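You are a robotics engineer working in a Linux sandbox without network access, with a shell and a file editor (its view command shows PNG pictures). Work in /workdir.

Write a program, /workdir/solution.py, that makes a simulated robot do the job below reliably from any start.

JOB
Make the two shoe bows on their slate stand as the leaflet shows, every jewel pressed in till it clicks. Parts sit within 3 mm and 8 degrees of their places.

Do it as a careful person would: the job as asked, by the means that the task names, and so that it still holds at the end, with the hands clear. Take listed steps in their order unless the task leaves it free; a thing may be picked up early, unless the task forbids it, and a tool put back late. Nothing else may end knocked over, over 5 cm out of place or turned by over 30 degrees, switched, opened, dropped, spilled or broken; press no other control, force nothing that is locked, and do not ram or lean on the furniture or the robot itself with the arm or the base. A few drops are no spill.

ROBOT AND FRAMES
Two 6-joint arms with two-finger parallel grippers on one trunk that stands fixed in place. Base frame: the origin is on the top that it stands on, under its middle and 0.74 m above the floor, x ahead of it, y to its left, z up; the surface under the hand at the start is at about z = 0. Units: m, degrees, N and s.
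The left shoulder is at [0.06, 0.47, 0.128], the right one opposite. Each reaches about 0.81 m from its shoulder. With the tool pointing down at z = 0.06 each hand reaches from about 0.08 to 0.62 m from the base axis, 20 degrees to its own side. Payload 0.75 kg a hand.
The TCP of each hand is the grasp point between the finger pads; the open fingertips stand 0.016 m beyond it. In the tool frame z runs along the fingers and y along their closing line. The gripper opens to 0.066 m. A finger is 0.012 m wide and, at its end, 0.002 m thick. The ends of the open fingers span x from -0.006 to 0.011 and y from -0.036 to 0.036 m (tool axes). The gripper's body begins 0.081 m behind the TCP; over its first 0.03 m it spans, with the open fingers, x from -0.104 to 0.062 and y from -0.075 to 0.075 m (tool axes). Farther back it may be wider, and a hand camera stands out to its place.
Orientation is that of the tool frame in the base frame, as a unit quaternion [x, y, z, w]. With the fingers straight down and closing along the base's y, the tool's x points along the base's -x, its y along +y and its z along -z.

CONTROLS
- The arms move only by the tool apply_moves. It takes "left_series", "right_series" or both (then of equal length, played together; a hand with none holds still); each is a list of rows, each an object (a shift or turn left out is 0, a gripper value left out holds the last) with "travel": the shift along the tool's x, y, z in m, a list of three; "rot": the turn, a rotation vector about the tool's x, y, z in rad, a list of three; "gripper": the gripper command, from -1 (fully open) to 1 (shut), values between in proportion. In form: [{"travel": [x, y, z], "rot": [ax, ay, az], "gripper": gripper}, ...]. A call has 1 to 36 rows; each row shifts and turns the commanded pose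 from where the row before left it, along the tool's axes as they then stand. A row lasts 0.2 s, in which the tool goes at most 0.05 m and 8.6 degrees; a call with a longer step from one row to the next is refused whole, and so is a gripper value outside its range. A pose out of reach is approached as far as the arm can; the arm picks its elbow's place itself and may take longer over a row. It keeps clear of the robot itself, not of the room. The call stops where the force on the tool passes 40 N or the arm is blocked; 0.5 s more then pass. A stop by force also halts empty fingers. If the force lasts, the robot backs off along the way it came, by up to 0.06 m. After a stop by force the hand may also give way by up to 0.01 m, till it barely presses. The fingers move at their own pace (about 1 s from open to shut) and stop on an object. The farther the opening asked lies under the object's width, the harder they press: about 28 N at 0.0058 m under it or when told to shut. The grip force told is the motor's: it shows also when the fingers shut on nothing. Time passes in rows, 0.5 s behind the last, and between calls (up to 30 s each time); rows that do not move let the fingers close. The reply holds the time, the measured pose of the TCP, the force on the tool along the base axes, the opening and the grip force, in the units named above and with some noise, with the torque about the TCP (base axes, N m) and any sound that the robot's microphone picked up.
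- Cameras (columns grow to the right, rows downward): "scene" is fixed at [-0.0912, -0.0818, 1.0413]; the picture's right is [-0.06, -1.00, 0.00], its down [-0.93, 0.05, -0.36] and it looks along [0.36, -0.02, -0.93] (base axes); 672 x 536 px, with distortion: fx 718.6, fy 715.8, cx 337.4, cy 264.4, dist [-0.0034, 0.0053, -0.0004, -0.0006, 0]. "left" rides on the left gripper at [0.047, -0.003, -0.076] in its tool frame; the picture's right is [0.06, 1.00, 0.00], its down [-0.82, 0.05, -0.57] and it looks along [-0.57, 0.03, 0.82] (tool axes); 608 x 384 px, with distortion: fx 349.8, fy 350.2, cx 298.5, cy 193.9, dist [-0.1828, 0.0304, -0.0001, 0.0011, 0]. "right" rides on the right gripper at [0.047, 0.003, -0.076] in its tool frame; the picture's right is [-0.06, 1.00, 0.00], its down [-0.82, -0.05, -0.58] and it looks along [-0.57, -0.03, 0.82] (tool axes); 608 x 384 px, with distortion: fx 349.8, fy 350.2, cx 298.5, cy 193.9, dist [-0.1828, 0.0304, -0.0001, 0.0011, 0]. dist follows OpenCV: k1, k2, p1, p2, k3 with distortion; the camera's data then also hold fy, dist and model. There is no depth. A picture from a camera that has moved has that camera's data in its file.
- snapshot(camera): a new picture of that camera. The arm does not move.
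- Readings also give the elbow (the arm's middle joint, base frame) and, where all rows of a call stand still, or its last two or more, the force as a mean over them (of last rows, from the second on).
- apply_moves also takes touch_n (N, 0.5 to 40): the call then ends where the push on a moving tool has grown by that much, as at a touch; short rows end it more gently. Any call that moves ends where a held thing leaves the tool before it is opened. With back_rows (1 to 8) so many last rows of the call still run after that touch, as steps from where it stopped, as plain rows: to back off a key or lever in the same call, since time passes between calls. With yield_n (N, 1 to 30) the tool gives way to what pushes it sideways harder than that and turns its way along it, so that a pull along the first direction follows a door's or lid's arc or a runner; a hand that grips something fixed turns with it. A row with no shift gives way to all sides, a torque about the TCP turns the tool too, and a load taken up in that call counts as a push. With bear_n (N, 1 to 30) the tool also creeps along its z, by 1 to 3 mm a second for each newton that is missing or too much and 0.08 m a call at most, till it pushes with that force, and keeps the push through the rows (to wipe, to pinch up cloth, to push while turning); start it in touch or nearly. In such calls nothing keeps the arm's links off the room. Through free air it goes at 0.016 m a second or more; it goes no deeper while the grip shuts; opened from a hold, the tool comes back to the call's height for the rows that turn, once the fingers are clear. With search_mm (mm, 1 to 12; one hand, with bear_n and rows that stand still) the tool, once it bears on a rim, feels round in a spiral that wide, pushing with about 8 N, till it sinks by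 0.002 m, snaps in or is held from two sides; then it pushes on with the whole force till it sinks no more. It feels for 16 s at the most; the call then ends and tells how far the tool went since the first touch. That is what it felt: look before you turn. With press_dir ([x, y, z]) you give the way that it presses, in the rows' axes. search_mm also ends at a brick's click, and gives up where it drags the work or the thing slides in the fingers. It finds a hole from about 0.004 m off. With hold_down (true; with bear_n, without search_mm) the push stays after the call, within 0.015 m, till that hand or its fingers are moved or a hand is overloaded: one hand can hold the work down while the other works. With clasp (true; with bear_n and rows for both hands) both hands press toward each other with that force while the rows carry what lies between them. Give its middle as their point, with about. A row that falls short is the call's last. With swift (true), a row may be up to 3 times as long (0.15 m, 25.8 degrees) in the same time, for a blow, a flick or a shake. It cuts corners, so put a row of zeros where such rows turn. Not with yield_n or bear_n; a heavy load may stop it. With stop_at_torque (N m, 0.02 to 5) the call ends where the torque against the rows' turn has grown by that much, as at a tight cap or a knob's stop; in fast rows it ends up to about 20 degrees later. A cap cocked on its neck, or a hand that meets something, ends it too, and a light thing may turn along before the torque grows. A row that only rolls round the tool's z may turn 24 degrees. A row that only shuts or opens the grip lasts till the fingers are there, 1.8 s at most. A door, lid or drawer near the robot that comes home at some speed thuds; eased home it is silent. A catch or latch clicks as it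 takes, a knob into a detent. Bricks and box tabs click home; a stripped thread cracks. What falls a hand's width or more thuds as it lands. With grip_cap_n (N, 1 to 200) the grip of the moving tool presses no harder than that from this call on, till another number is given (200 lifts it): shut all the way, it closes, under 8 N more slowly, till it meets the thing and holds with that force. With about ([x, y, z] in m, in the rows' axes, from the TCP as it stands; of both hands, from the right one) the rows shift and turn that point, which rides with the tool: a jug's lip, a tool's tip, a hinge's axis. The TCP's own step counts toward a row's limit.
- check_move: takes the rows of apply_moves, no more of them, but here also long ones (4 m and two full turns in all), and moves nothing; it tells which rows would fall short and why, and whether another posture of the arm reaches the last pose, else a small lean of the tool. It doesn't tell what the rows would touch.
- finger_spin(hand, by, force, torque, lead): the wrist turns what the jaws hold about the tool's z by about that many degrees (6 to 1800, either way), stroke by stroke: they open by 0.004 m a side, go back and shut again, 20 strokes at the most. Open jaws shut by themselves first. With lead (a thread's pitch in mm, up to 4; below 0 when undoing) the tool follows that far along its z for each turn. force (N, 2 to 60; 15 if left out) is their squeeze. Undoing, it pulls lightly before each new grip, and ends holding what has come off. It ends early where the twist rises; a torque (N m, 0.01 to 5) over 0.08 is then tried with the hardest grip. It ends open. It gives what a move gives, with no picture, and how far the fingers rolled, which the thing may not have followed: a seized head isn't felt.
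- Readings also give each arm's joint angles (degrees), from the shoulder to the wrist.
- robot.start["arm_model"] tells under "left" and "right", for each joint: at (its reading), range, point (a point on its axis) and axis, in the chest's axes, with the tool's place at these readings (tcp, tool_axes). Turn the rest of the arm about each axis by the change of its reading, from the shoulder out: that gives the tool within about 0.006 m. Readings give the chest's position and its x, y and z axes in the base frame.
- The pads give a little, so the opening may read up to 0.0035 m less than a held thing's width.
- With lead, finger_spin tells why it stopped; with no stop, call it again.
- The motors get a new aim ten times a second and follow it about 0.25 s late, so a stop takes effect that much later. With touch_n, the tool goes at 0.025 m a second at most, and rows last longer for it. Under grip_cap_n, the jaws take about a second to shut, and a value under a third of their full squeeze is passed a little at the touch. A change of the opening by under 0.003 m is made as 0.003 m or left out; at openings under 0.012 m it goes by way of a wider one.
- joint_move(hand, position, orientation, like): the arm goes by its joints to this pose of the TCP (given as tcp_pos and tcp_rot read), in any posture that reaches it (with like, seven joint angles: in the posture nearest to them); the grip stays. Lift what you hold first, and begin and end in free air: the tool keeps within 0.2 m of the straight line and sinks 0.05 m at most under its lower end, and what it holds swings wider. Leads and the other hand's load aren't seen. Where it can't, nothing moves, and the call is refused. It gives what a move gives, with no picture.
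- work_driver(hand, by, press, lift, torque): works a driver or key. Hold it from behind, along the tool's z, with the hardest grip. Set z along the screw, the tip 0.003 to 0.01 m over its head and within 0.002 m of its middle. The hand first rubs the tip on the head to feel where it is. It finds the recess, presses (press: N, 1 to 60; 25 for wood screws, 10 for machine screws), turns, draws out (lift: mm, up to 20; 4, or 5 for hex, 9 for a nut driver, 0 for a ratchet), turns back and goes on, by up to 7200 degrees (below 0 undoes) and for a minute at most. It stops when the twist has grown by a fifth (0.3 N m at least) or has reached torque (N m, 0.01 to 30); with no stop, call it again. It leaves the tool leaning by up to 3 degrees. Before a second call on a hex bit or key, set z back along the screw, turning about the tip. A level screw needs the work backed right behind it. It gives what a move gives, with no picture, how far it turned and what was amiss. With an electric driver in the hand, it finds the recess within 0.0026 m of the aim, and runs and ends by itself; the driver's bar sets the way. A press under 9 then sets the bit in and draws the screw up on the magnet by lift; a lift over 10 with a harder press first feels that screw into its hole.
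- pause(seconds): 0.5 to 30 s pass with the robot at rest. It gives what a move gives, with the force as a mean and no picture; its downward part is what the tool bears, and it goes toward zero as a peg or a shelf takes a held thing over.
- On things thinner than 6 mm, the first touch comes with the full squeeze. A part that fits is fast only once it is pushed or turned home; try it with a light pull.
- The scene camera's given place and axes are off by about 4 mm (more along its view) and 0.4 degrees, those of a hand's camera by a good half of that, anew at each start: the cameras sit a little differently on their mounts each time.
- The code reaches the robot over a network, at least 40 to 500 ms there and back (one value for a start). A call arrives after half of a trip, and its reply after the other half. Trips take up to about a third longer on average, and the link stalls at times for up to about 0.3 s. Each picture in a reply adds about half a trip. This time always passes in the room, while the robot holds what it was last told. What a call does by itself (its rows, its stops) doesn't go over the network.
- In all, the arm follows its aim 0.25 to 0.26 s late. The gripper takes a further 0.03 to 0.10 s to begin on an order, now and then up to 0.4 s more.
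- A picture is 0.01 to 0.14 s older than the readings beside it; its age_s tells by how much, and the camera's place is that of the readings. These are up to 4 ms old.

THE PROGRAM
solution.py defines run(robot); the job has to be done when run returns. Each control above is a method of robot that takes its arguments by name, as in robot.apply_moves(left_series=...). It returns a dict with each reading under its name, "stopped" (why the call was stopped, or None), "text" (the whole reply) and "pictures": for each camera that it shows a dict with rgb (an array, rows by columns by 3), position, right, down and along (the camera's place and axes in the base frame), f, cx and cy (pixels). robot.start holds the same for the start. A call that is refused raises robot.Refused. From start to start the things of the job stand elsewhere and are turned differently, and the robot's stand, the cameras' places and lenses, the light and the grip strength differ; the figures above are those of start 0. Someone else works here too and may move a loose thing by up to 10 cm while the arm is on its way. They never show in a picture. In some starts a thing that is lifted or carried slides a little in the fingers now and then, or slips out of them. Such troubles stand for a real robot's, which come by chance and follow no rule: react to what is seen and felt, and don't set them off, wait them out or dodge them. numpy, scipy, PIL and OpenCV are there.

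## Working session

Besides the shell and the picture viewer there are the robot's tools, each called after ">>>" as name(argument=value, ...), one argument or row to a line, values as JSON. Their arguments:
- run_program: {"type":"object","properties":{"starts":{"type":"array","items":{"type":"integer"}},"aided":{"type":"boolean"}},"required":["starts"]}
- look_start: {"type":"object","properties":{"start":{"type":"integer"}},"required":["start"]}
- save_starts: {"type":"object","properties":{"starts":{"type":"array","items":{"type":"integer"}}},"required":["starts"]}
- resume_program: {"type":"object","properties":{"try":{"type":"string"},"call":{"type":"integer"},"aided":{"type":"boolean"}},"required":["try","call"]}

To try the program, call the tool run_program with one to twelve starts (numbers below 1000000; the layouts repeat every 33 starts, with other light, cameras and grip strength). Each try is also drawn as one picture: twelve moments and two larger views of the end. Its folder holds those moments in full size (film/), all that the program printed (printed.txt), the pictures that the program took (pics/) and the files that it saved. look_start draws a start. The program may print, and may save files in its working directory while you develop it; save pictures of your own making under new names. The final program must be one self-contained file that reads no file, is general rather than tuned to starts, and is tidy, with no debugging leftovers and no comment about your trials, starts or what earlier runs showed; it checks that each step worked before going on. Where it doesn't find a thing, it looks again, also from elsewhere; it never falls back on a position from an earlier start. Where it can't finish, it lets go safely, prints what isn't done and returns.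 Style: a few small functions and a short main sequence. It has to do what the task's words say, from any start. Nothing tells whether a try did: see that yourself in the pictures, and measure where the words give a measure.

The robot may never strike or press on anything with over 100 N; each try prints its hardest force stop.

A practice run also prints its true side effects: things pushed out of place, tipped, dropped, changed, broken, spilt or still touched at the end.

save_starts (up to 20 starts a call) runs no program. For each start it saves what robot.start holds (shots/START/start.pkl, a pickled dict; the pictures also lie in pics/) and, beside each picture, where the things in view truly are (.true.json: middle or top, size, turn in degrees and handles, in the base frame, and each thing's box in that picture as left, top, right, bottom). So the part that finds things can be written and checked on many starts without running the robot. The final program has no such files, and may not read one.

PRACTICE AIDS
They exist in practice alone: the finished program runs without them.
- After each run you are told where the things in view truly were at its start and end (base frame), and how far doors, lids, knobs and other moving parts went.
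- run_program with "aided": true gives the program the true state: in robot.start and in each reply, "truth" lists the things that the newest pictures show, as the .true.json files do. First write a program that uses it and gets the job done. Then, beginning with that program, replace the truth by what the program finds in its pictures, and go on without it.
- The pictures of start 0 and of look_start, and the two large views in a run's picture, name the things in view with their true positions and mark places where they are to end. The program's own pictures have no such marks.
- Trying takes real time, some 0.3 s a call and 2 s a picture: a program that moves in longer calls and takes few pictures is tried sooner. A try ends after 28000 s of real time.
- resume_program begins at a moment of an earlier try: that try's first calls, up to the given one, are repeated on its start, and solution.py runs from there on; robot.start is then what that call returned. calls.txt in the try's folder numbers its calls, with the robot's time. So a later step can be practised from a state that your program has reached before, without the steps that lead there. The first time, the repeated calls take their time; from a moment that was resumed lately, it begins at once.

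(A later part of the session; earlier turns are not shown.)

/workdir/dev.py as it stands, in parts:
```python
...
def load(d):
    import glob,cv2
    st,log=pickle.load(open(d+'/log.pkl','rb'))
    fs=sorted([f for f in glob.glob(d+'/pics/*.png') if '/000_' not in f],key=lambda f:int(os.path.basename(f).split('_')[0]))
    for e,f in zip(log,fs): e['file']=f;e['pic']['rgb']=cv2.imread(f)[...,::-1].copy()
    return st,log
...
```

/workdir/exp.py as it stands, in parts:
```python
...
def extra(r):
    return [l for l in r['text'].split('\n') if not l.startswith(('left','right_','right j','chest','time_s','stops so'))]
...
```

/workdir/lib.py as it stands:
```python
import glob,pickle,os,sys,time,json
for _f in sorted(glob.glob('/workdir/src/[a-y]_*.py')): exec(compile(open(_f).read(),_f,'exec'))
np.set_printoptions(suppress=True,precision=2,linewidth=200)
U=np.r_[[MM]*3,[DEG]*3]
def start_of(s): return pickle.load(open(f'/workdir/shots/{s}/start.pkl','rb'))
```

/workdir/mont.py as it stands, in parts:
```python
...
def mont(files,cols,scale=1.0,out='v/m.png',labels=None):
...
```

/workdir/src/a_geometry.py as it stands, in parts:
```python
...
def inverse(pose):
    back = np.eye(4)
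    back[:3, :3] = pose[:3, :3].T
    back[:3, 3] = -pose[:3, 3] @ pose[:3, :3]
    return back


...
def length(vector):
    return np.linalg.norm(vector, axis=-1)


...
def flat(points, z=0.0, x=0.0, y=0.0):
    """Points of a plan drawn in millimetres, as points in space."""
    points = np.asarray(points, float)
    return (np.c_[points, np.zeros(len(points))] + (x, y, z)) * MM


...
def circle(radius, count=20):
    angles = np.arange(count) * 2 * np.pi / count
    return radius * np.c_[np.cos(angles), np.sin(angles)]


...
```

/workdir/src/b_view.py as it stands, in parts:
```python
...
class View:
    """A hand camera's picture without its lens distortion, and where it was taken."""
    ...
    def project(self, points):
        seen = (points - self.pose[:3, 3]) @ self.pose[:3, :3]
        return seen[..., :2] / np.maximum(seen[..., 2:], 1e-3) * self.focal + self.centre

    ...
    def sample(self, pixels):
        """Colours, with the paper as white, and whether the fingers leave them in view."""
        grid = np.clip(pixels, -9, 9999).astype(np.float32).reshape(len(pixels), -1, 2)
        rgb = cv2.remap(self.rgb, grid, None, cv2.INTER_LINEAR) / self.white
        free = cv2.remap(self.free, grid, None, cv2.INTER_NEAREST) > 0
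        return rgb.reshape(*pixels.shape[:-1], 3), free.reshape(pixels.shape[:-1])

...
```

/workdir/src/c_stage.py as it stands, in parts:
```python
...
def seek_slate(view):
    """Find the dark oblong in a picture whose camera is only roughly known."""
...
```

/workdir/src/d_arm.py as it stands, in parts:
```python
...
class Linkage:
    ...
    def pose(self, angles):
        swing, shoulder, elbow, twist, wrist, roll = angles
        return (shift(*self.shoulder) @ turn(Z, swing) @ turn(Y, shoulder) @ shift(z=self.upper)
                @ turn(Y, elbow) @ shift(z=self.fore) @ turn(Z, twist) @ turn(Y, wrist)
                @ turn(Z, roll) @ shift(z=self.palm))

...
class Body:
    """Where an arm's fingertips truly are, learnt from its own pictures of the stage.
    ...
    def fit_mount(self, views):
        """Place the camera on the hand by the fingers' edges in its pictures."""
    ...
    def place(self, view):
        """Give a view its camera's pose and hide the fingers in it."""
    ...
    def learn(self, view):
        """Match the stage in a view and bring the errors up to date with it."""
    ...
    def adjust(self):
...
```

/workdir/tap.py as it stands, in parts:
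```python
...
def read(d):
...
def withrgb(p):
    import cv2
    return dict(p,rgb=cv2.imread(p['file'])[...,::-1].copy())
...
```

```bash
cd /workdir; cat mont.py; python3 mont.py v/l23.png 2 1 runs/014_start23/film/09_55s.png runs/014_start23/film/10_60s.png runs/014_start23/film/11_65s.png runs/014_start23/pics/0{21}_right.png 2>/dev/null; ls runs/014_start23/pics | tail; python3 - <<'E'
import cv2
print(cv2.imread('/workdir/runs/014_start23/film/11_65s.png').shape, cv2.imread('/workdir/runs/014_start23/film.png').shape)
E
```

```text
import sys,cv2,numpy as np
def mont(files,cols,scale=1.0,out='v/m.png',labels=None):
    ims=[cv2.imread(f) if isinstance(f,str) else f for f in files]
    ims=[cv2.resize(i,None,fx=scale,fy=scale,interpolation=cv2.INTER_AREA if scale<1 else cv2.INTER_CUBIC) for i in ims]
    h=max(i.shape[0] for i in ims);w=max(i.shape[1] for i in ims)
    rows=(len(ims)+cols-1)//cols
    M=np.zeros((rows*h,cols*w,3),np.uint8)
    for k,i in enumerate(ims):
        r,c=divmod(k,cols);M[r*h:r*h+i.shape[0],c*w:c*w+i.shape[1]]=i
        lab=labels[k] if labels else (files[k].split('/')[-1] if isinstance(files[k],str) else str(k))
        cv2.putText(M,lab,(c*w+3,r*h+14),0,0.45,(255,0,255),1)
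    cv2.imwrite(out,M)
if __name__=='__main__':
    mont(sys.argv[4:],int(sys.argv[2]),float(sys.argv[3]),sys.argv[1])
043_left.json
043_left.png
045_left.json
045_left.png
049_right.json
049_right.png
052_right.json
052_right.png
054_right.json
054_right.png
(400, 640, 3) (1000, 1280, 3)
```

View /workdir/runs/014_start23/film.png

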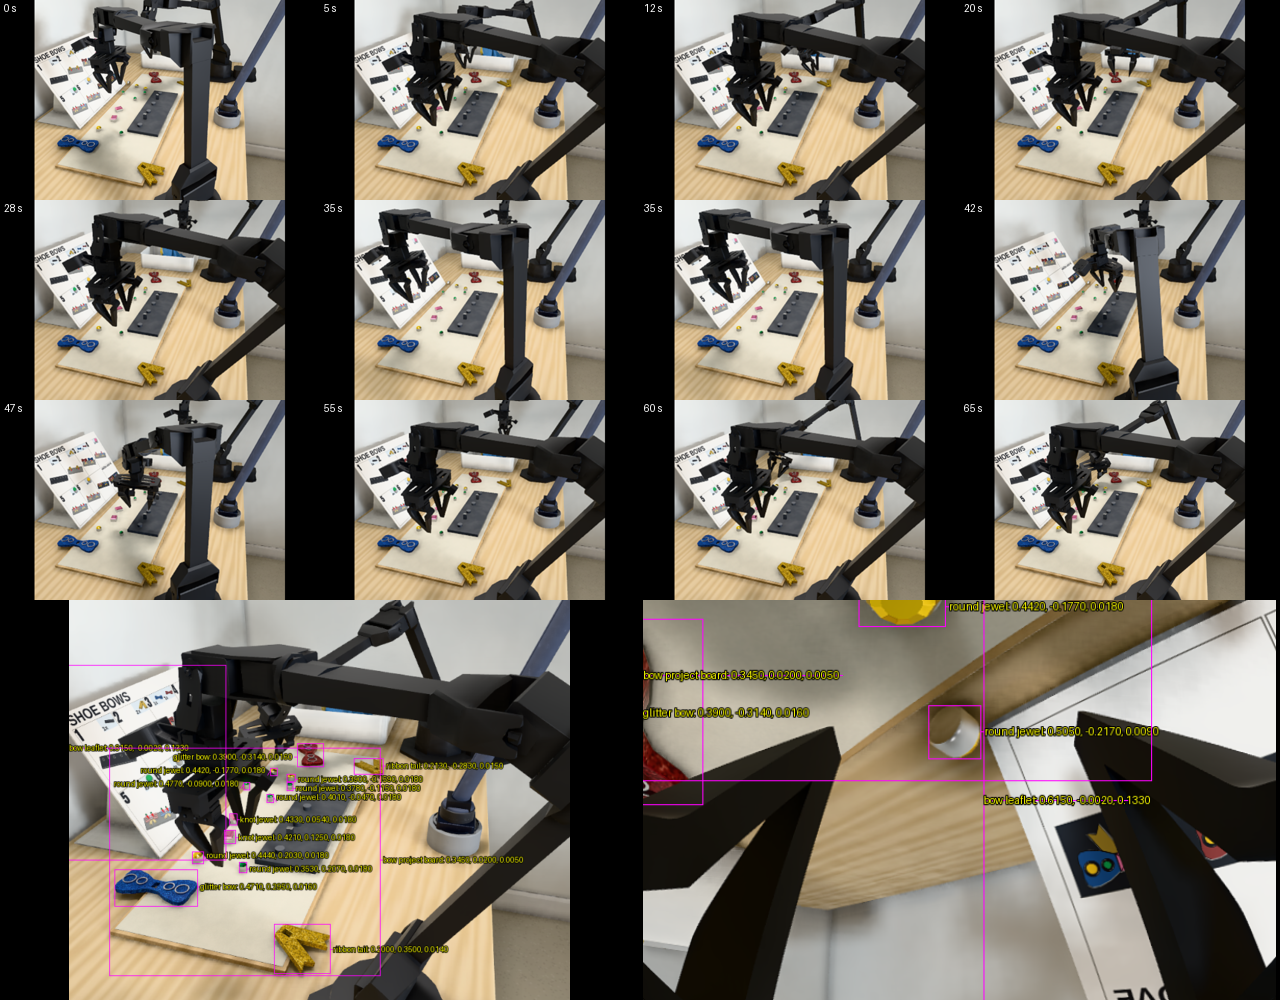

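```bash
cd /workdir; cat > t_leaf.py <<'E'
from lib import *
from tap import *
for s in range(33):
    T={}
    for f in glob.glob(f'/workdir/shots/{s}/pics/*.true.json'):
        for t in json.load(open(f))['things']: T[tuple(t['centre'])]=t
    print(s,[(t['name'],t['centre'],t.get('yaw'),t.get('tilt')) for t in T.values() if 'leaf' in t['name'] or 'board' in t['name'] or 'slate' in t['name']])
for s in (23,18):
    st,L=read(f'runs/014_start{s}')
    print([ (t['name'],t['centre'],t.get('yaw')) for t in st['truth'] if 'leaf' in t['name']])
E
python3 t_leaf.py; cat runs/014_start23/printed.txt
```

```text
0 [('slate bow stand', [0.283, -0.08, 0.028], -90.0, 0), ('bow project board', [0.345, -0.08, 0.005], -90.0, 0)]
1 [('slate bow stand', [0.283, -0.03, 0.028], -90.0, 0), ('bow project board', [0.345, -0.03, 0.005], -90.0, 0)]
2 [('bow project board', [0.345, -0.18, 0.005], -90.0, 0), ('slate bow stand', [0.283, -0.18, 0.028], -90.0, 0)]
3 [('slate bow stand', [0.283, -0.08, 0.028], -90.0, 0), ('bow project board', [0.345, -0.08, 0.005], -90.0, 0)]
4 [('slate bow stand', [0.283, -0.08, 0.028], -90.0, 0), ('bow project board', [0.345, -0.08, 0.005], -90.0, 0), ('bow leaflet', [0.61, -0.08, 0.133], -90.0, 0)]
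5 [('slate bow stand', [0.283, -0.18, 0.028], -90.0, 0), ('bow project board', [0.345, -0.18, 0.005], -90.0, 0)]
6 [('slate bow stand', [0.283, 0.02, 0.028], -90.0, 0), ('bow project board', [0.345, 0.02, 0.005], -90.0, 0)]
7 [('slate bow stand', [0.283, -0.08, 0.028], -90.0, 0), ('bow project board', [0.345, -0.08, 0.005], -90.0, 0)]
8 [('slate bow stand', [0.283, -0.03, 0.028], -90.0, 0), ('bow project board', [0.345, -0.03, 0.005], -90.0, 0)]
9 [('slate bow stand', [0.283, 0.02, 0.028], -90.0, 0), ('bow project board', [0.345, 0.02, 0.005], -90.0, 0)]
10 [('slate bow stand', [0.283, -0.08, 0.028], -90.0, 0), ('bow project board', [0.345, -0.08, 0.005], -90.0, 0)]
11 [('slate bow stand', [0.283, -0.08, 0.028], -90.0, 0), ('bow project board', [0.345, -0.08, 0.005], -90.0, 0)]
12 [('slate bow stand', [0.283, -0.08, 0.028], -90.0, 0), ('bow project board', [0.345, -0.08, 0.005], -90.0, 0), ('bow leaflet', [0.617, -0.073, 0.133], -90.0, 0)]
13 [('slate bow stand', [0.283, -0.18, 0.028], -90.0, 0), ('bow project board', [0.345, -0.18, 0.005], -90.0, 0)]
14 [('slate bow stand', [0.283, -0.08, 0.028], -90.0, 0), ('bow project board', [0.345, -0.08, 0.005], -90.0, 0)]
15 [('slate bow stand', [0.283, -0.08, 0.028], -90.0, 0), ('bow project board', [0.345, -0.08, 0.005], -90.0, 0)]
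16 [('slate bow stand', [0.283, -0.03, 0.028], -90.0, 0), ('bow project board', [0.345, -0.03, 0.005], -90.0, 0)]
17 [('slate bow stand', [0.283, -0.08, 0.028], -90.0, 0), ('bow project board', [0.345, -0.08, 0.005], -90.0, 0)]
18 [('slate bow stand', [0.283, -0.08, 0.028], -90.0, 0), ('bow project board', [0.345, -0.08, 0.005], -90.0, 0)]
19 [('slate bow stand', [0.283, -0.08, 0.028], -90.0, 0), ('bow project board', [0.345, -0.08, 0.005], -90.0, 0)]
20 [('slate bow stand', [0.283, 0.02, 0.028], -90.0, 0), ('bow project board', [0.345, 0.02, 0.005], -90.0, 0)]
21 [('slate bow stand', [0.283, -0.08, 0.028], -90.0, 0), ('bow project board', [0.345, -0.08, 0.005], -90.0, 0)]
22 [('slate bow stand', [0.283, -0.08, 0.028], -90.0, 0), ('bow project board', [0.345, -0.08, 0.005], -90.0, 0)]
23 [('slate bow stand', [0.283, 0.02, 0.028], -90.0, 0), ('bow project board', [0.345, 0.02, 0.005], -90.0, 0)]
24 [('slate bow stand', [0.283, -0.08, 0.028], -90.0, 0), ('bow project board', [0.345, -0.08, 0.005], -90.0, 0)]
25 [('slate bow stand', [0.283, -0.08, 0.028], -90.0, 0), ('bow project board', [0.345, -0.08, 0.005], -90.0, 0)]
26 [('slate bow stand', [0.283, -0.08, 0.028], -90.0, 0), ('bow project board', [0.345, -0.08, 0.005], -90.0, 0)]
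27 []
28 [('slate bow stand', [0.283, -0.08, 0.028], -90.0, 0), ('bow project board', [0.345, -0.08, 0.005], -90.0, 0)]
29 [('slate bow stand', [0.283, -0.08, 0.028], -90.0, 0), ('bow project board', [0.345, -0.08, 0.005], -90.0, 0)]
30 [('slate bow stand', [0.283, -0.13, 0.028], -90.0, 0), ('bow project board', [0.345, -0.13, 0.005], -90.0, 0)]
31 [('slate bow stand', [0.283, 0.02, 0.028], -90.0, 0), ('bow project board', [0.345, 0.02, 0.005], -90.0, 0)]
32 [('slate bow stand', [0.283, -0.13, 0.028], -90.0, 0), ('bow project board', [0.345, -0.13, 0.005], -90.0, 0)]
[]
[]
```

```bash
cd /workdir; python3 - <<'E'
import cv2,glob,numpy as np
from mont import mont
ims=[]
for s in (23,18):
    fs=sorted(glob.glob(f'runs/014_start{s}/film/*.png'))
    for f in (fs[0],fs[1],fs[4],fs[-1]):
        ims.append(cv2.imread(f)[60:330,60:300])
mont(ims,4,1.5,'v/l.png')
E
```

```text
(no output)
```

View /workdir/v/l.png

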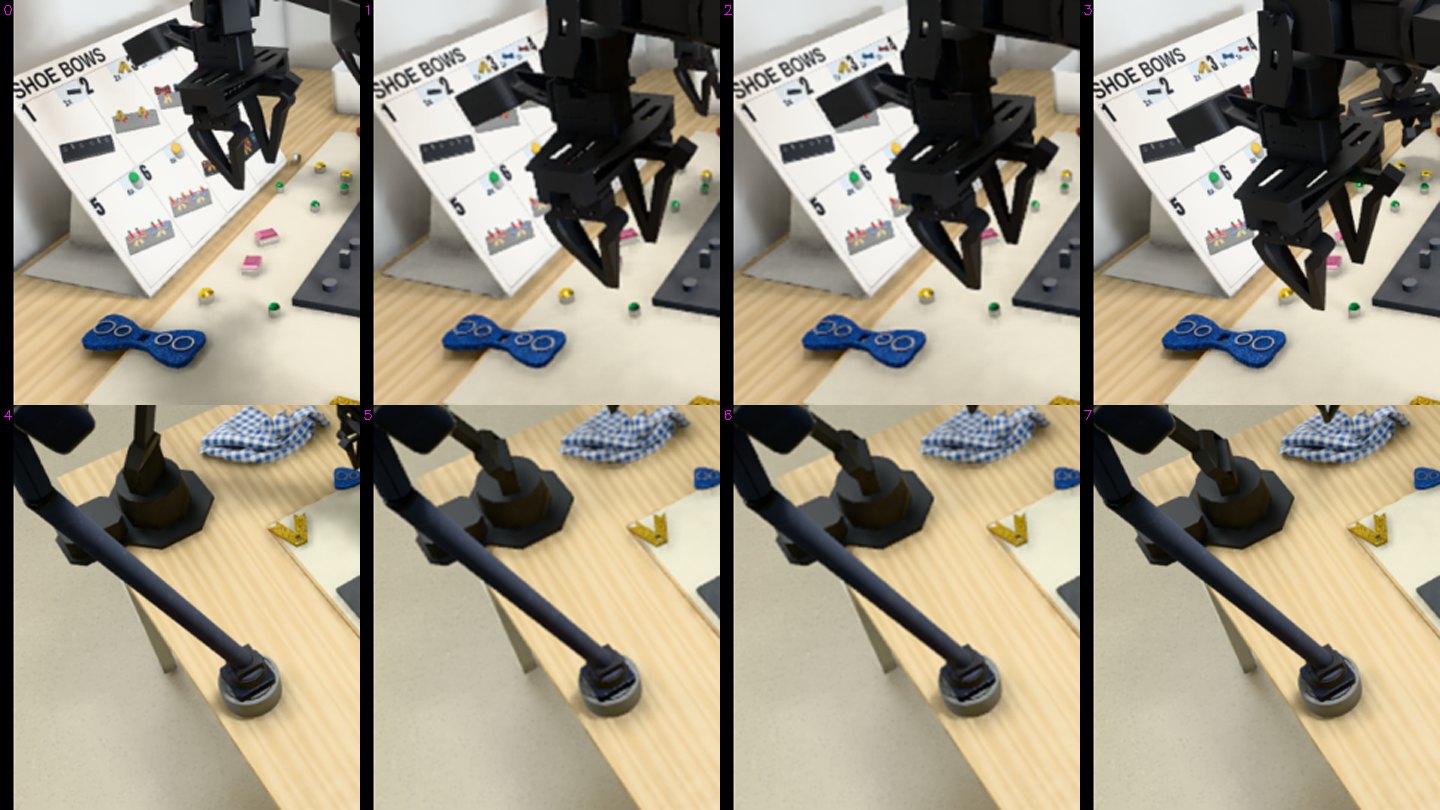

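```bash
cd /workdir; cat > t_odd.py <<'E'
from lib import *
from tap import *
from mont import mont
ims=[];lab=[]
for d in sorted(glob.glob('runs/01[34]_start*')):
    st,L=read(d);tags,sy,T=pickle.load(open(d+'/extra.pkl','rb'))
    P=[list(r['pictures'].values())[0] for n,k,r in L if n=='snapshot']
    odd=[t for t in T if 'jewel' in t['name'] and (t['tilt']>3 or t['centre'][0]>.495)]
    k=0
    for p,t in zip(P,tags):
        if t=='odd':
            o=odd[min(k//3,len(odd)-1)];k+=1
            ims.append(cv2.imread(p['file'])[40:220,200:400]);lab.append(d[14:]+' '+o['name'][0]+str(int(o['size'][0]*1e3))+' '+str(o['tilt']))
print(len(ims))
mont(ims[:36],9,1,'v/odd1.png',lab[:36]);mont(ims[36:],9,1,'v/odd2.png',lab[36:])
E
python3 t_odd.py
```

```text
60
```

View /workdir/v/odd1.png

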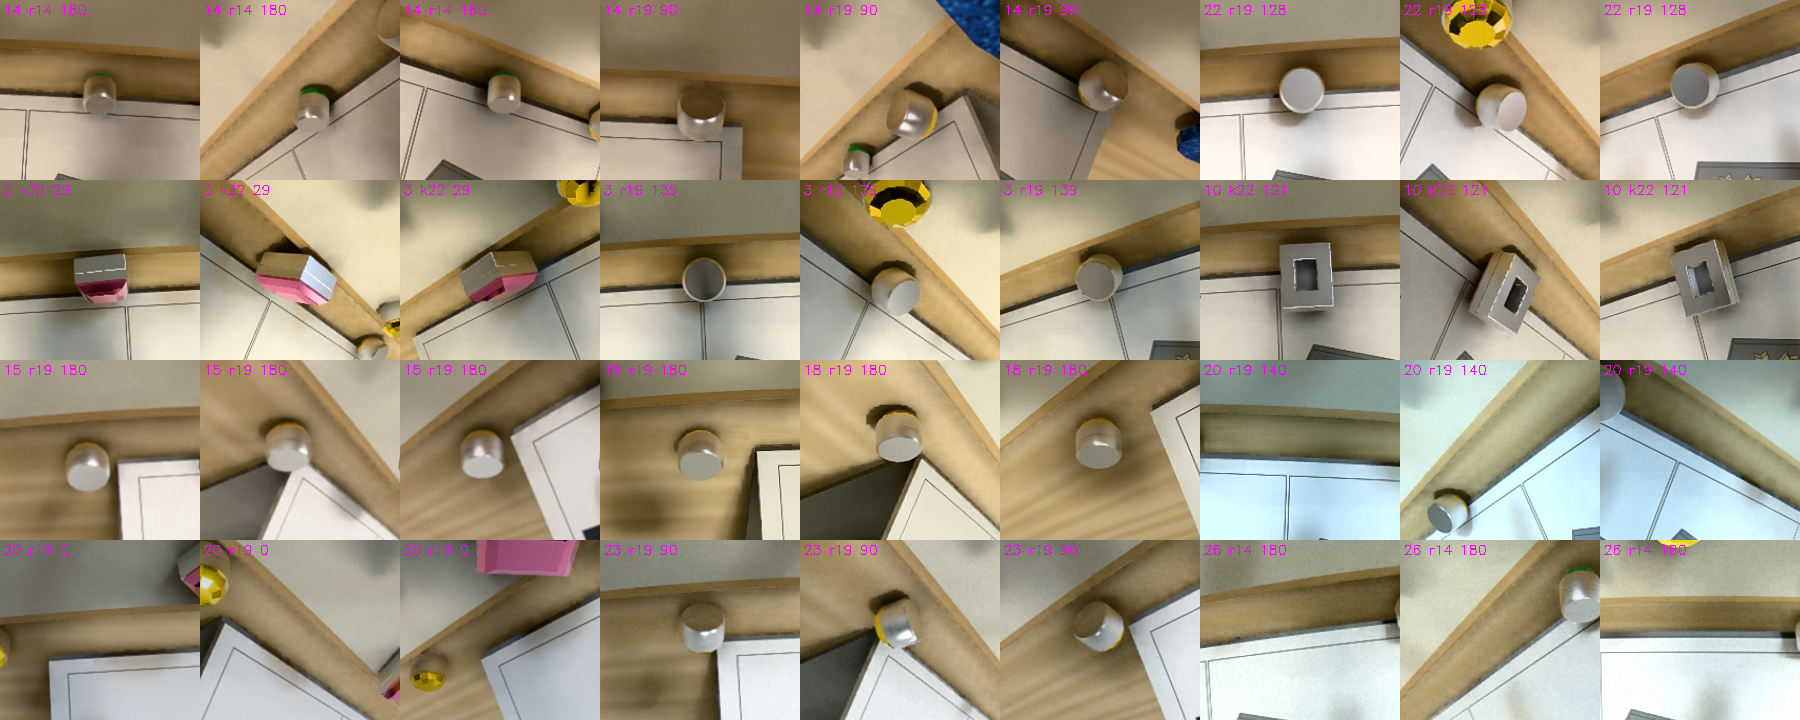

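View /workdir/v/odd2.png

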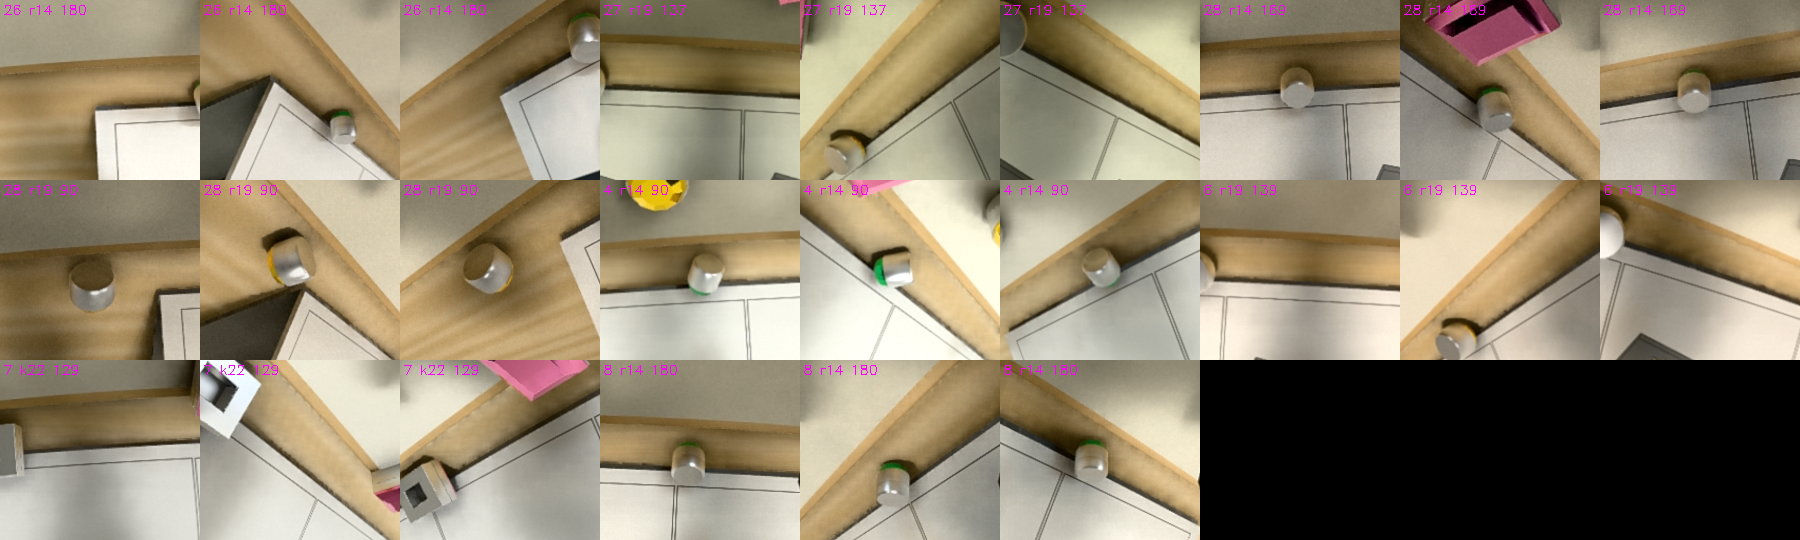

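```bash
cd /workdir; mkdir -p ds; cat > ds.py <<'E'
"""Offline data set: calibrated views + truth in the slate frame."""
from lib import *
from tap import *
def build(d):
    st,L=read(d);tags,sy,T=pickle.load(open(d+'/extra.pkl','rb'));n=int(d.split('start')[-1])
    B={s:Body(st,s) for s in('right','left')};W={'right':[],'left':[]};last=st;items=[];k=0;TT=list(T)
    for name,kw,r in L:
        if name!='snapshot': last=r;continue
        s=kw['camera'];p=r['pictures'][s];v=View(withrgb(p),last[s+'_width']);b=B[s];tag=tags[k];k+=1
        if tag=='first':
            if s=='left': b.foot=B['right'].foot
            b.place(v);sc,F=seek_slate(v);b.foot=inverse(F)@b.foot
        if tag!='odd': b.learn(v);W[s].append(v)
        items.append((s,p,v,tag,r.get('truth')))
    for s in B: B[s].fit_mount(W[s]);B[s].adjust()
    sl=[t for t in T if 'slate' in t['name']][0]['centre'];o=np.array([sl[0],sl[1],0])
    cv=lambda t:dict(t,centre=np.subtract(t['centre'],o))
    out=dict(B=B,items=[(s,p,v.width,tag,[cv(t) for t in tr or []]) for s,p,v,tag,tr in items],T=[cv(t) for t in T],sy=sl[1],d=d)
    for b in B.values(): b.__class__.__module__='lib'
    pickle.dump(out,open(f'ds/{n}.pkl','wb'))
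def load(n):
    D=pickle.load(open(f'/workdir/ds/{n}.pkl','rb'));D['V']=[]
    for s,p,w,tag,tr in D['items']:
        v=D['B'][s].place(View(withrgb(p),w));v.tag=tag;v.side=s;v.truth=tr;D['V'].append(v)
    return D
ALL=sorted(int(os.path.basename(f)[:-4]) for f in glob.glob('/workdir/ds/*.pkl'))
if __name__=='__main__':
    for d in sorted(glob.glob('runs/01[34]_start*')): build(d)
E
time python3 ds.py; cat > t_mos.py <<'E'
from ds import *
from mont import mont
def mosaic(V,z):
    x,y=np.meshgrid(np.arange(.3,-.24,-.0015),np.arange(.5,-.5,-.0015),indexing='ij')
    acc=0;wt=1e-9
    for v in V:
        P=np.dstack([x,y,np.full_like(x,z)]);rgb,free=v.sample(v.project(P))
        ray=v.pose[:3,3]-P;d=length(ray);w=free*(ray[...,2]/d**2)**4
        acc=acc+rgb*w[...,None];wt=wt+w
    return acc/wt[...,None]
ims=[]
for n in ALL[:6]:
    D=load(n);m=mosaic([v for v in D['V'] if v.tag!='odd'],.02);ims.append(np.uint8(np.clip(m*210,0,255))[...,::-1].copy())
mont(ims,2,1,'v/m.png',[str(n) for n in ALL])
E
python3 t_mos.py
```

```text
real	0m22.706s
user	0m22.508s
sys	0m0.261s
```

View /workdir/v/m.png

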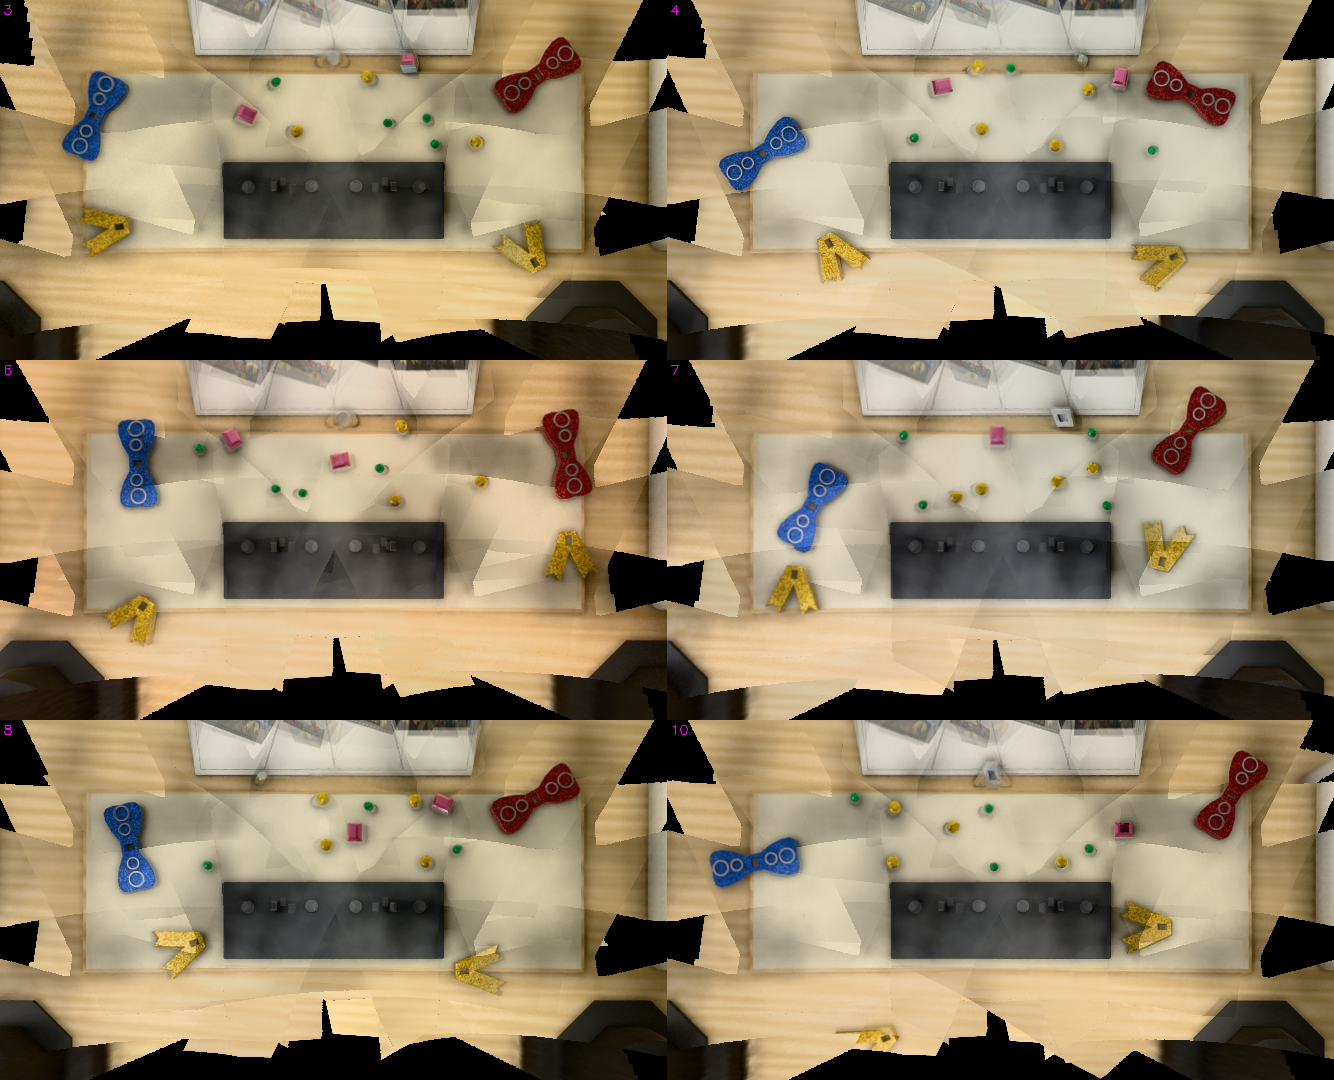

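```bash
cd /workdir; cat > t_mos.py <<'E'
from ds import *
from mont import mont
G=flat([p for p in product(np.arange(-60,190,12),np.arange(-360,361,12)) if p[0]>75 or abs(p[1])>185],10)
def tint(V):
    C=[]
    for v in V:
        rgb,free=v.sample(v.project(G));C.append(rgb[free])
    C=np.vstack(C);return np.median(C/C.mean(1,keepdims=True),0)
def feats(rgb):
    r,g,b=np.moveaxis(rgb/(rgb.sum(-1,keepdims=True)+.08),-1,0)
    return dict(gold=np.minimum(g-b-1.2*(r-g),r-g+.12),red=r-g-(g-b)*.7,blue=b-r,green=g-r)
def mosaic(V,z,f):
    x,y=np.meshgrid(np.arange(.3,-.24,-.0015),np.arange(.5,-.5,-.0015),indexing='ij')
    acc=0;wt=1e-9
    for v in V:
        P=np.dstack([x,y,np.full_like(x,z)]);rgb,free=v.sample(v.project(P))
        ray=v.pose[:3,3]-P;d=length(ray);w=free*(ray[...,2]/d**2)**2
        acc=acc+f(rgb)*w[...,None];wt=wt+w
    return acc/wt[...,None]
ims=[]
for n in ALL:
    D=load(n)
    for s in('left','right'):
        V=[v for v in D['V'] if v.side==s];t=tint(V);print(n,s,t,np.array([v.white[0] for v in V]).round())
        for v in V: v.white=v.white*t
    def f(rgb):
        F=feats(rgb);return np.dstack([F['blue']*2+F['green']*0,F['gold']*5+np.maximum(F['green'],0)*3,np.maximum(F['red'],0)*4+np.maximum(F['gold'],0)*5]).clip(0,1)
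    m=mosaic([v for v in D['V'] if v.tag!='odd'],.02,f);ims.append(np.uint8(np.clip(m*255,0,255)).copy())
mont(ims,3,.8,'v/m.png',[str(n) for n in ALL])
E
python3 t_mos.py
```

```text
3 left [1.11 1.04 0.85] [214. 240. 193. 197. 195. 199. 198. 226. 215.]
3 right [1.11 1.04 0.85] [209. 216. 222. 226. 214. 210. 228. 238. 222. 226. 242. 210. 229. 243. 220.]
4 left [1.06 1.03 0.91] [245. 239. 241. 217. 238. 215. 207. 235. 219.]
4 right [1.05 1.03 0.92] [232. 233. 211. 231. 227. 227. 242. 241. 245. 250. 253. 219.]
6 left [1.1  1.02 0.88] [221. 230. 224. 211. 227. 230. 232. 231. 211. 242. 223. 236.]
6 right [1.15 1.02 0.84] [213. 228. 225. 225. 222. 236. 208. 237. 228.]
7 left [1.07 1.02 0.91] [213. 214. 203. 202. 209. 209. 208. 205. 203.]
7 right [1.05 1.03 0.93] [214. 226. 234. 209. 224. 225. 235. 217. 225. 219. 230. 230.]
8 left [1.08 1.03 0.89] [227. 220. 214. 212. 234. 231. 222. 216. 210. 227. 213. 243.]
8 right [1.09 1.04 0.87] [216. 210. 207. 196. 195. 219. 204. 208. 236.]
10 left [1.08 1.03 0.89] [200. 210. 189. 199. 205. 222. 213. 206. 200.]
10 right [1.09 1.03 0.88] [196. 207. 194. 199. 214. 215. 208. 188. 211. 210. 217. 217.]
14 left [1.13 1.02 0.85] [208. 201. 211. 196. 198. 201. 197. 214. 198. 200. 200. 224. 185. 200. 175.]
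14 right [1.11 1.02 0.87] [212. 200. 200. 204. 204. 205. 208. 235. 205.]
15 left [1.09 1.02 0.89] [195. 192. 181. 171. 161. 173. 161. 220. 199.]
15 right [1.08 1.02 0.9 ] [194. 241. 232. 188. 194. 202. 212. 236. 229. 234. 235. 214.]
18 left [1.03 1.03 0.94] [236. 247. 228. 236. 231. 239. 245. 246. 251.]
18 right [1.06 1.03 0.9 ] [213. 233. 213. 205. 228. 234. 222. 239. 214. 223. 225. 207.]
20 left [0.94 1.05 1.  ] [244. 219. 242. 224. 228. 240. 236. 237. 243. 242. 245. 245.]
20 right [1.04 1.02 0.93] [189. 225. 193. 188. 175. 194. 198. 201. 227. 204. 219. 198.]
22 left [1.12 1.02 0.86] [192. 223. 199. 197. 195. 216. 199. 236. 243.]
22 right [1.12 1.02 0.86] [223. 247. 227. 207. 196. 197. 204. 248. 244. 247. 244. 227.]
23 left [1.07 1.02 0.91] [202. 215. 198. 215. 218. 214. 224. 219. 210.]
23 right [1.04 1.03 0.94] [232. 227. 234. 213. 218. 246. 225. 240. 215. 237. 235. 221.]
26 left [1.04 1.04 0.92] [206. 241. 233. 228. 218. 232. 237. 248. 242. 248. 228. 254.]
26 right [1.09 1.03 0.89] [216. 237. 240. 236. 218. 231. 213. 218. 241. 245. 227. 217.]
27 left [1.08 1.06 0.86] [215. 225. 217. 194. 189. 207. 203. 198. 202. 200. 207. 217.]
27 right [1.09 1.02 0.89] [237. 205. 218. 222. 208. 208. 224. 243. 222.]
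28 left [1.07 1.03 0.9 ] [209. 212. 213. 205. 211. 209. 203. 208. 215.]
28 right [1.09 1.03 0.88] [201. 213. 203. 215. 208. 203. 219. 203. 221. 214. 196. 204. 193. 218. 212.]
```

View /workdir/v/m.png

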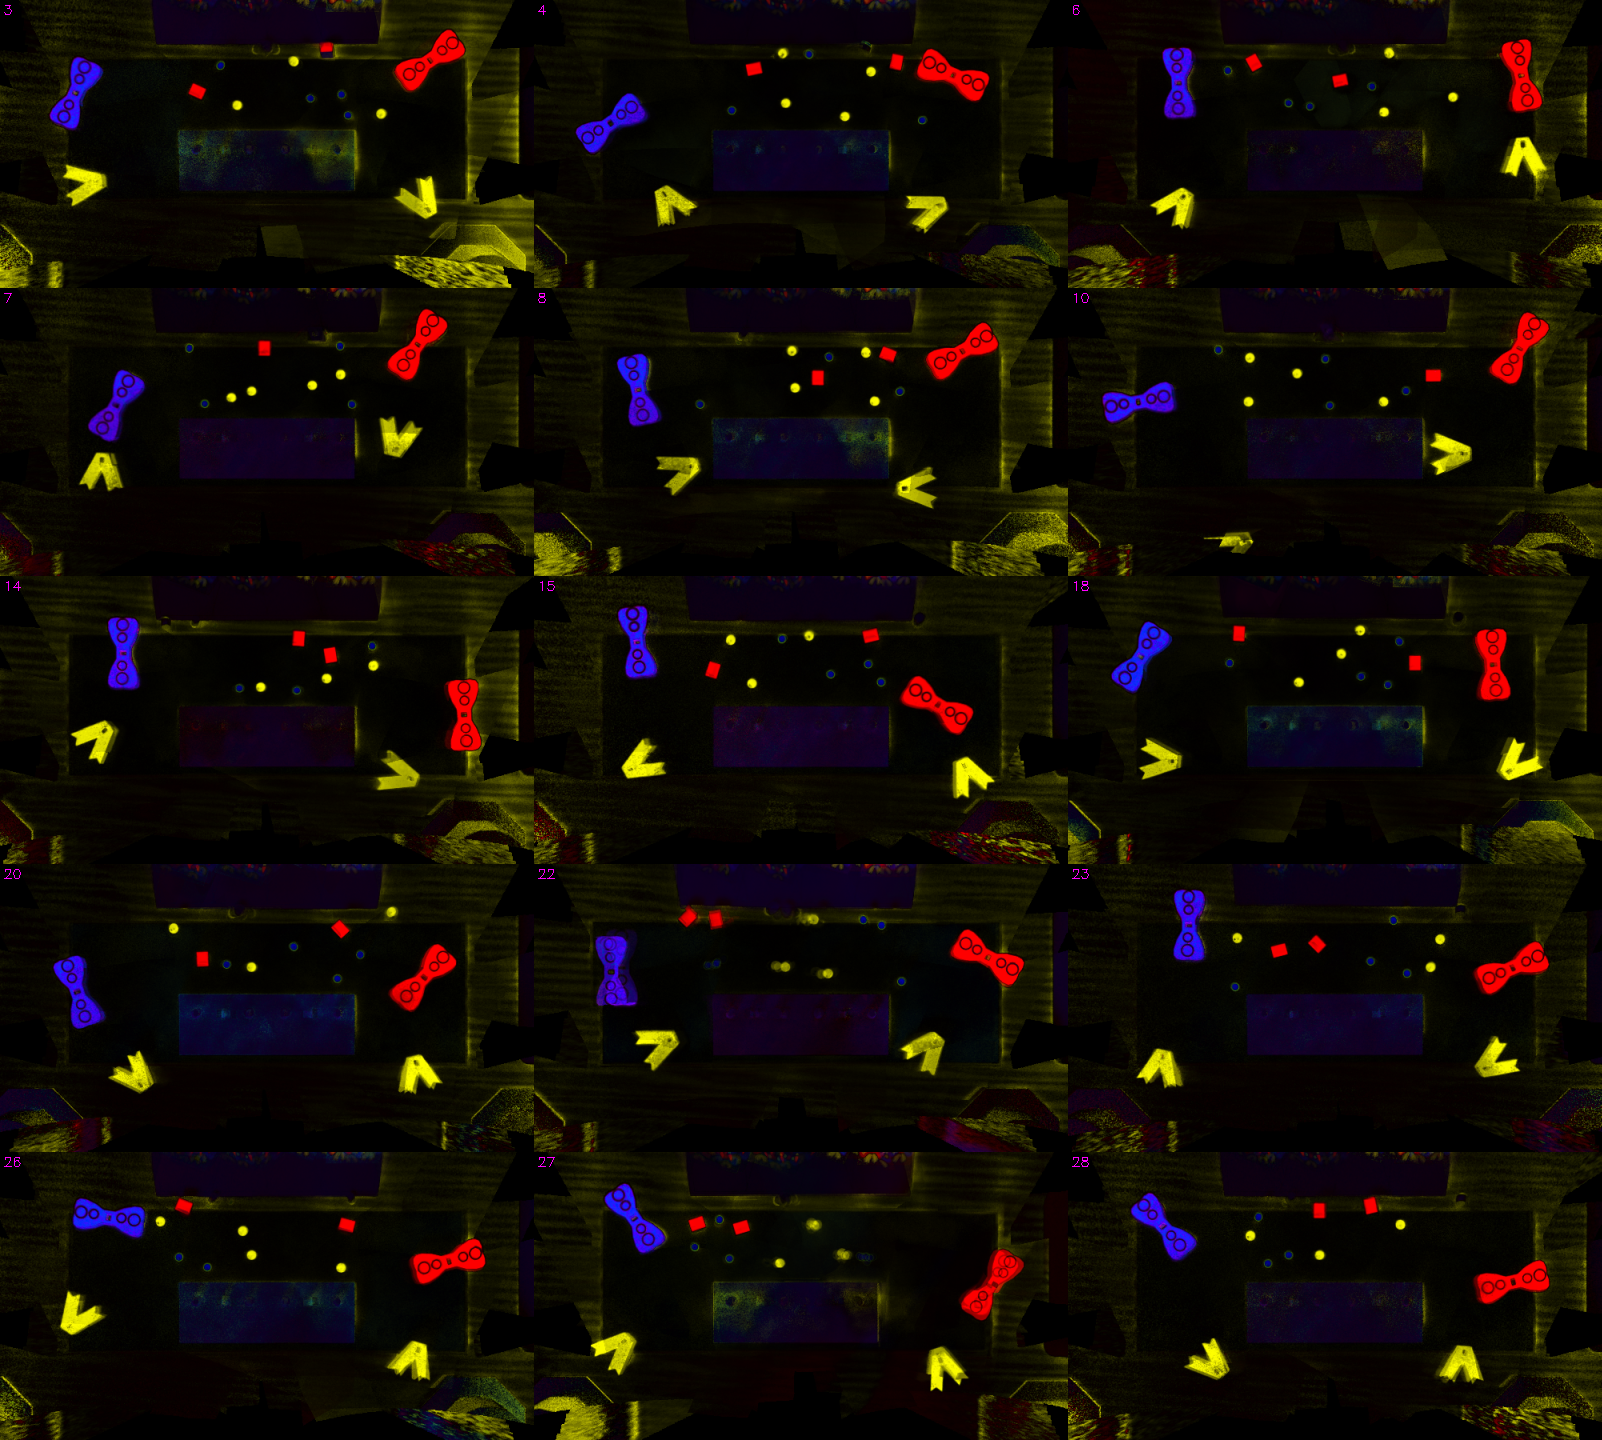

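```bash
cd /workdir; cat runs/013_start22/log.txt | cut -c1-150 | head -21; cat runs/014_start27/log.txt | cut -c1-150| head -21; cat > t_x.py <<'E'
from ds import *
from mont import mont
ims=[]
for n,idx in((22,(9,10,11)),(27,(0,1,2))):
    D=load(n)
    for i in idx:
        v=D['V'][i];im=v.rgb[...,::-1].copy()
        for P in(SLATE_RIM[0],PAPER_RIM[0]):
            for p in v.project(P): cv2.circle(im,tuple(np.int32(p.clip(-9,9999))),1,(0,0,255),-1)
        ims.append(im)
mont(ims,3,.7,'v/m.png')
E
python3 t_x.py
```

```text
right 0.6871993 [ 0.28 -0.07] 4.0 True
0.13 0.08 True [ 5.7   6.8   0.52  0.45 -0.32 -0.07] [ 92.56 -69.92 180.76]
0.13 0.3 True [ 1.28 -0.68  1.1   0.01  0.08 -0.  ] [  81.28 -294.7   210.49]
-0.07 0.3 True [ 0.55 -0.09 -0.44 -0.22  0.07  0.04] [ -84.96 -298.18  218.57]
-0.04 0.14 True [ 0.14 -0.29 -0.03  0.03  0.01 -0.02] [ -51.05 -141.75  129.53]
0.0175 0.083 True [-0.42 -0.45  0.1  -0.01  0.1  -0.01] [  2.55 -57.57 136.32]
0.0175 0.083 True [ 0.45 -0.11  0.1   0.24  0.09 -0.01] [  16.64 -146.52  107.83]
0.21 0.06 True [ 0.53  0.44  0.17 -0.02 -0.01 -0.01] [ 143.83 -119.67  104.28]
0.21 0.19 False [0. 0. 0. 0. 0. 0.] [ 137.01 -188.03  108.81]
[ 0.71  0.18 -0.12 -0.53 -0.13  1.57  0.1  -0.3  -0.1  -0.29 -0.59  0.77 -0.38 -0.07  0.48 -0.4   0.11  0.16]
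left 0.5709298 [ 0.02 -0.02] -12.0 True
0.13 0.08 True [ 1.77 -1.39  1.43 -0.33  0.04  0.39] [ 31.03  74.26 162.87]
0.13 0.3 True [19.92 -0.57  3.55  1.06 -0.06  0.05] [ 96.44 293.33 208.99]
-0.07 0.3 True [ 1.06  1.63 -3.76  0.73 -0.01 -0.39] [-88.59 296.54 213.09]
-0.04 0.14 True [-1.26  0.4  -3.21  0.04 -0.34 -0.14] [-53.57 138.91 126.92]
0.0175 0.083 True [ 1.68 -0.03  2.04 -0.22 -0.14 -0.01] [  4.83  52.63 137.59]
0.0175 0.083 True [ 1.17  1.49 -3.15 -0.45  0.06 -0.06] [ 17.77 147.57  97.41]
0.21 0.06 False [0. 0. 0. 0. 0. 0.] [145.46 121.11 102.9 ]
0.21 0.19 False [0. 0. 0. 0. 0. 0.] [136.52 186.65 101.59]
[-0.08  1.1  -1.83 -1.8   0.3  -0.69  1.1   1.43  0.95  2.03  3.18 -0.88 -1.87 -0.76  0.18 -1.28  0.44 -0.06]
-0.08
right 0.62655014 [0.28 0.01] 4.0 True
0.13 0.08 True [ 0.24 -7.62 -0.28 -0.58  0.16  0.08] [ 89.37 -80.59 182.26]
0.13 0.3 False [0. 0. 0. 0. 0. 0.] [  81.25 -291.1   209.31]
-0.07 0.3 False [0. 0. 0. 0. 0. 0.] [ -82.48 -291.3   216.55]
-0.04 0.14 True [ 6.66 -0.43 -0.64  0.1   0.03 -0.29] [ -41.02 -139.47  127.97]
0.0175 0.083 True [-2.8  -0.68  0.14 -0.18  0.23  0.01] [  4.6 -58.9 132.3]
0.0175 0.083 True [-2.23 -0.42 -2.04  0.5   1.56  0.42] [  12.63 -145.88  101.85]
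0.21 0.06 False [0. 0. 0. 0. 0. 0.] [ 146.18 -118.69  103.65]
0.21 0.19 True [ 1.31  1.63  0.14  0.05 -0.16  0.12] [ 142.14 -184.49  105.51]
[ 0.2  -0.04 -0.86 -0.26  0.82  0.03  0.03  0.01 -1.09 -1.35  0.72  0.24 -2.05 -1.03  0.01 -0.62  0.85  0.01]
left 0.7027373 [0. 0.] -4.0 True
0.13 0.08 True [ 0.91 -3.3   0.45  0.06 -0.02  0.03] [ 92.67  72.   183.76]
0.13 0.3 True [ 1.76  0.05  2.51 -0.12  0.12  0.04] [ 87.04 291.87 213.15]
-0.07 0.3 True [ 0.62  0.29 -1.05  0.12  0.06 -0.06] [-78.21 294.1  217.22]
-0.04 0.14 True [-0.05 -0.03 -0.1  -0.01 -0.02  0.  ] [-45.71 139.48 129.34]
0.0175 0.083 True [-0.71 -0.57 -0.01 -0.05  0.1   0.02] [  7.43  58.48 134.99]
0.0175 0.083 True [ 0.27  0.05  0.06 -0.07 -0.02  0.04] [ 16.14 146.07 105.61]
0.21 0.06 True [ 0.39 -0.38  0.18  0.02 -0.01  0.01] [146.97 118.51 104.94]
0.21 0.19 False [0. 0. 0. 0. 0. 0.] [141.39 187.63 106.7 ]
[-0.12  0.12 -0.11  0.35  0.01 -0.72 -0.18 -0.14 -0.09  0.13 -0.49  0.01 -0.18  0.59  0.56  0.69  0.55 -0.08]
-0.030000000000000002
```

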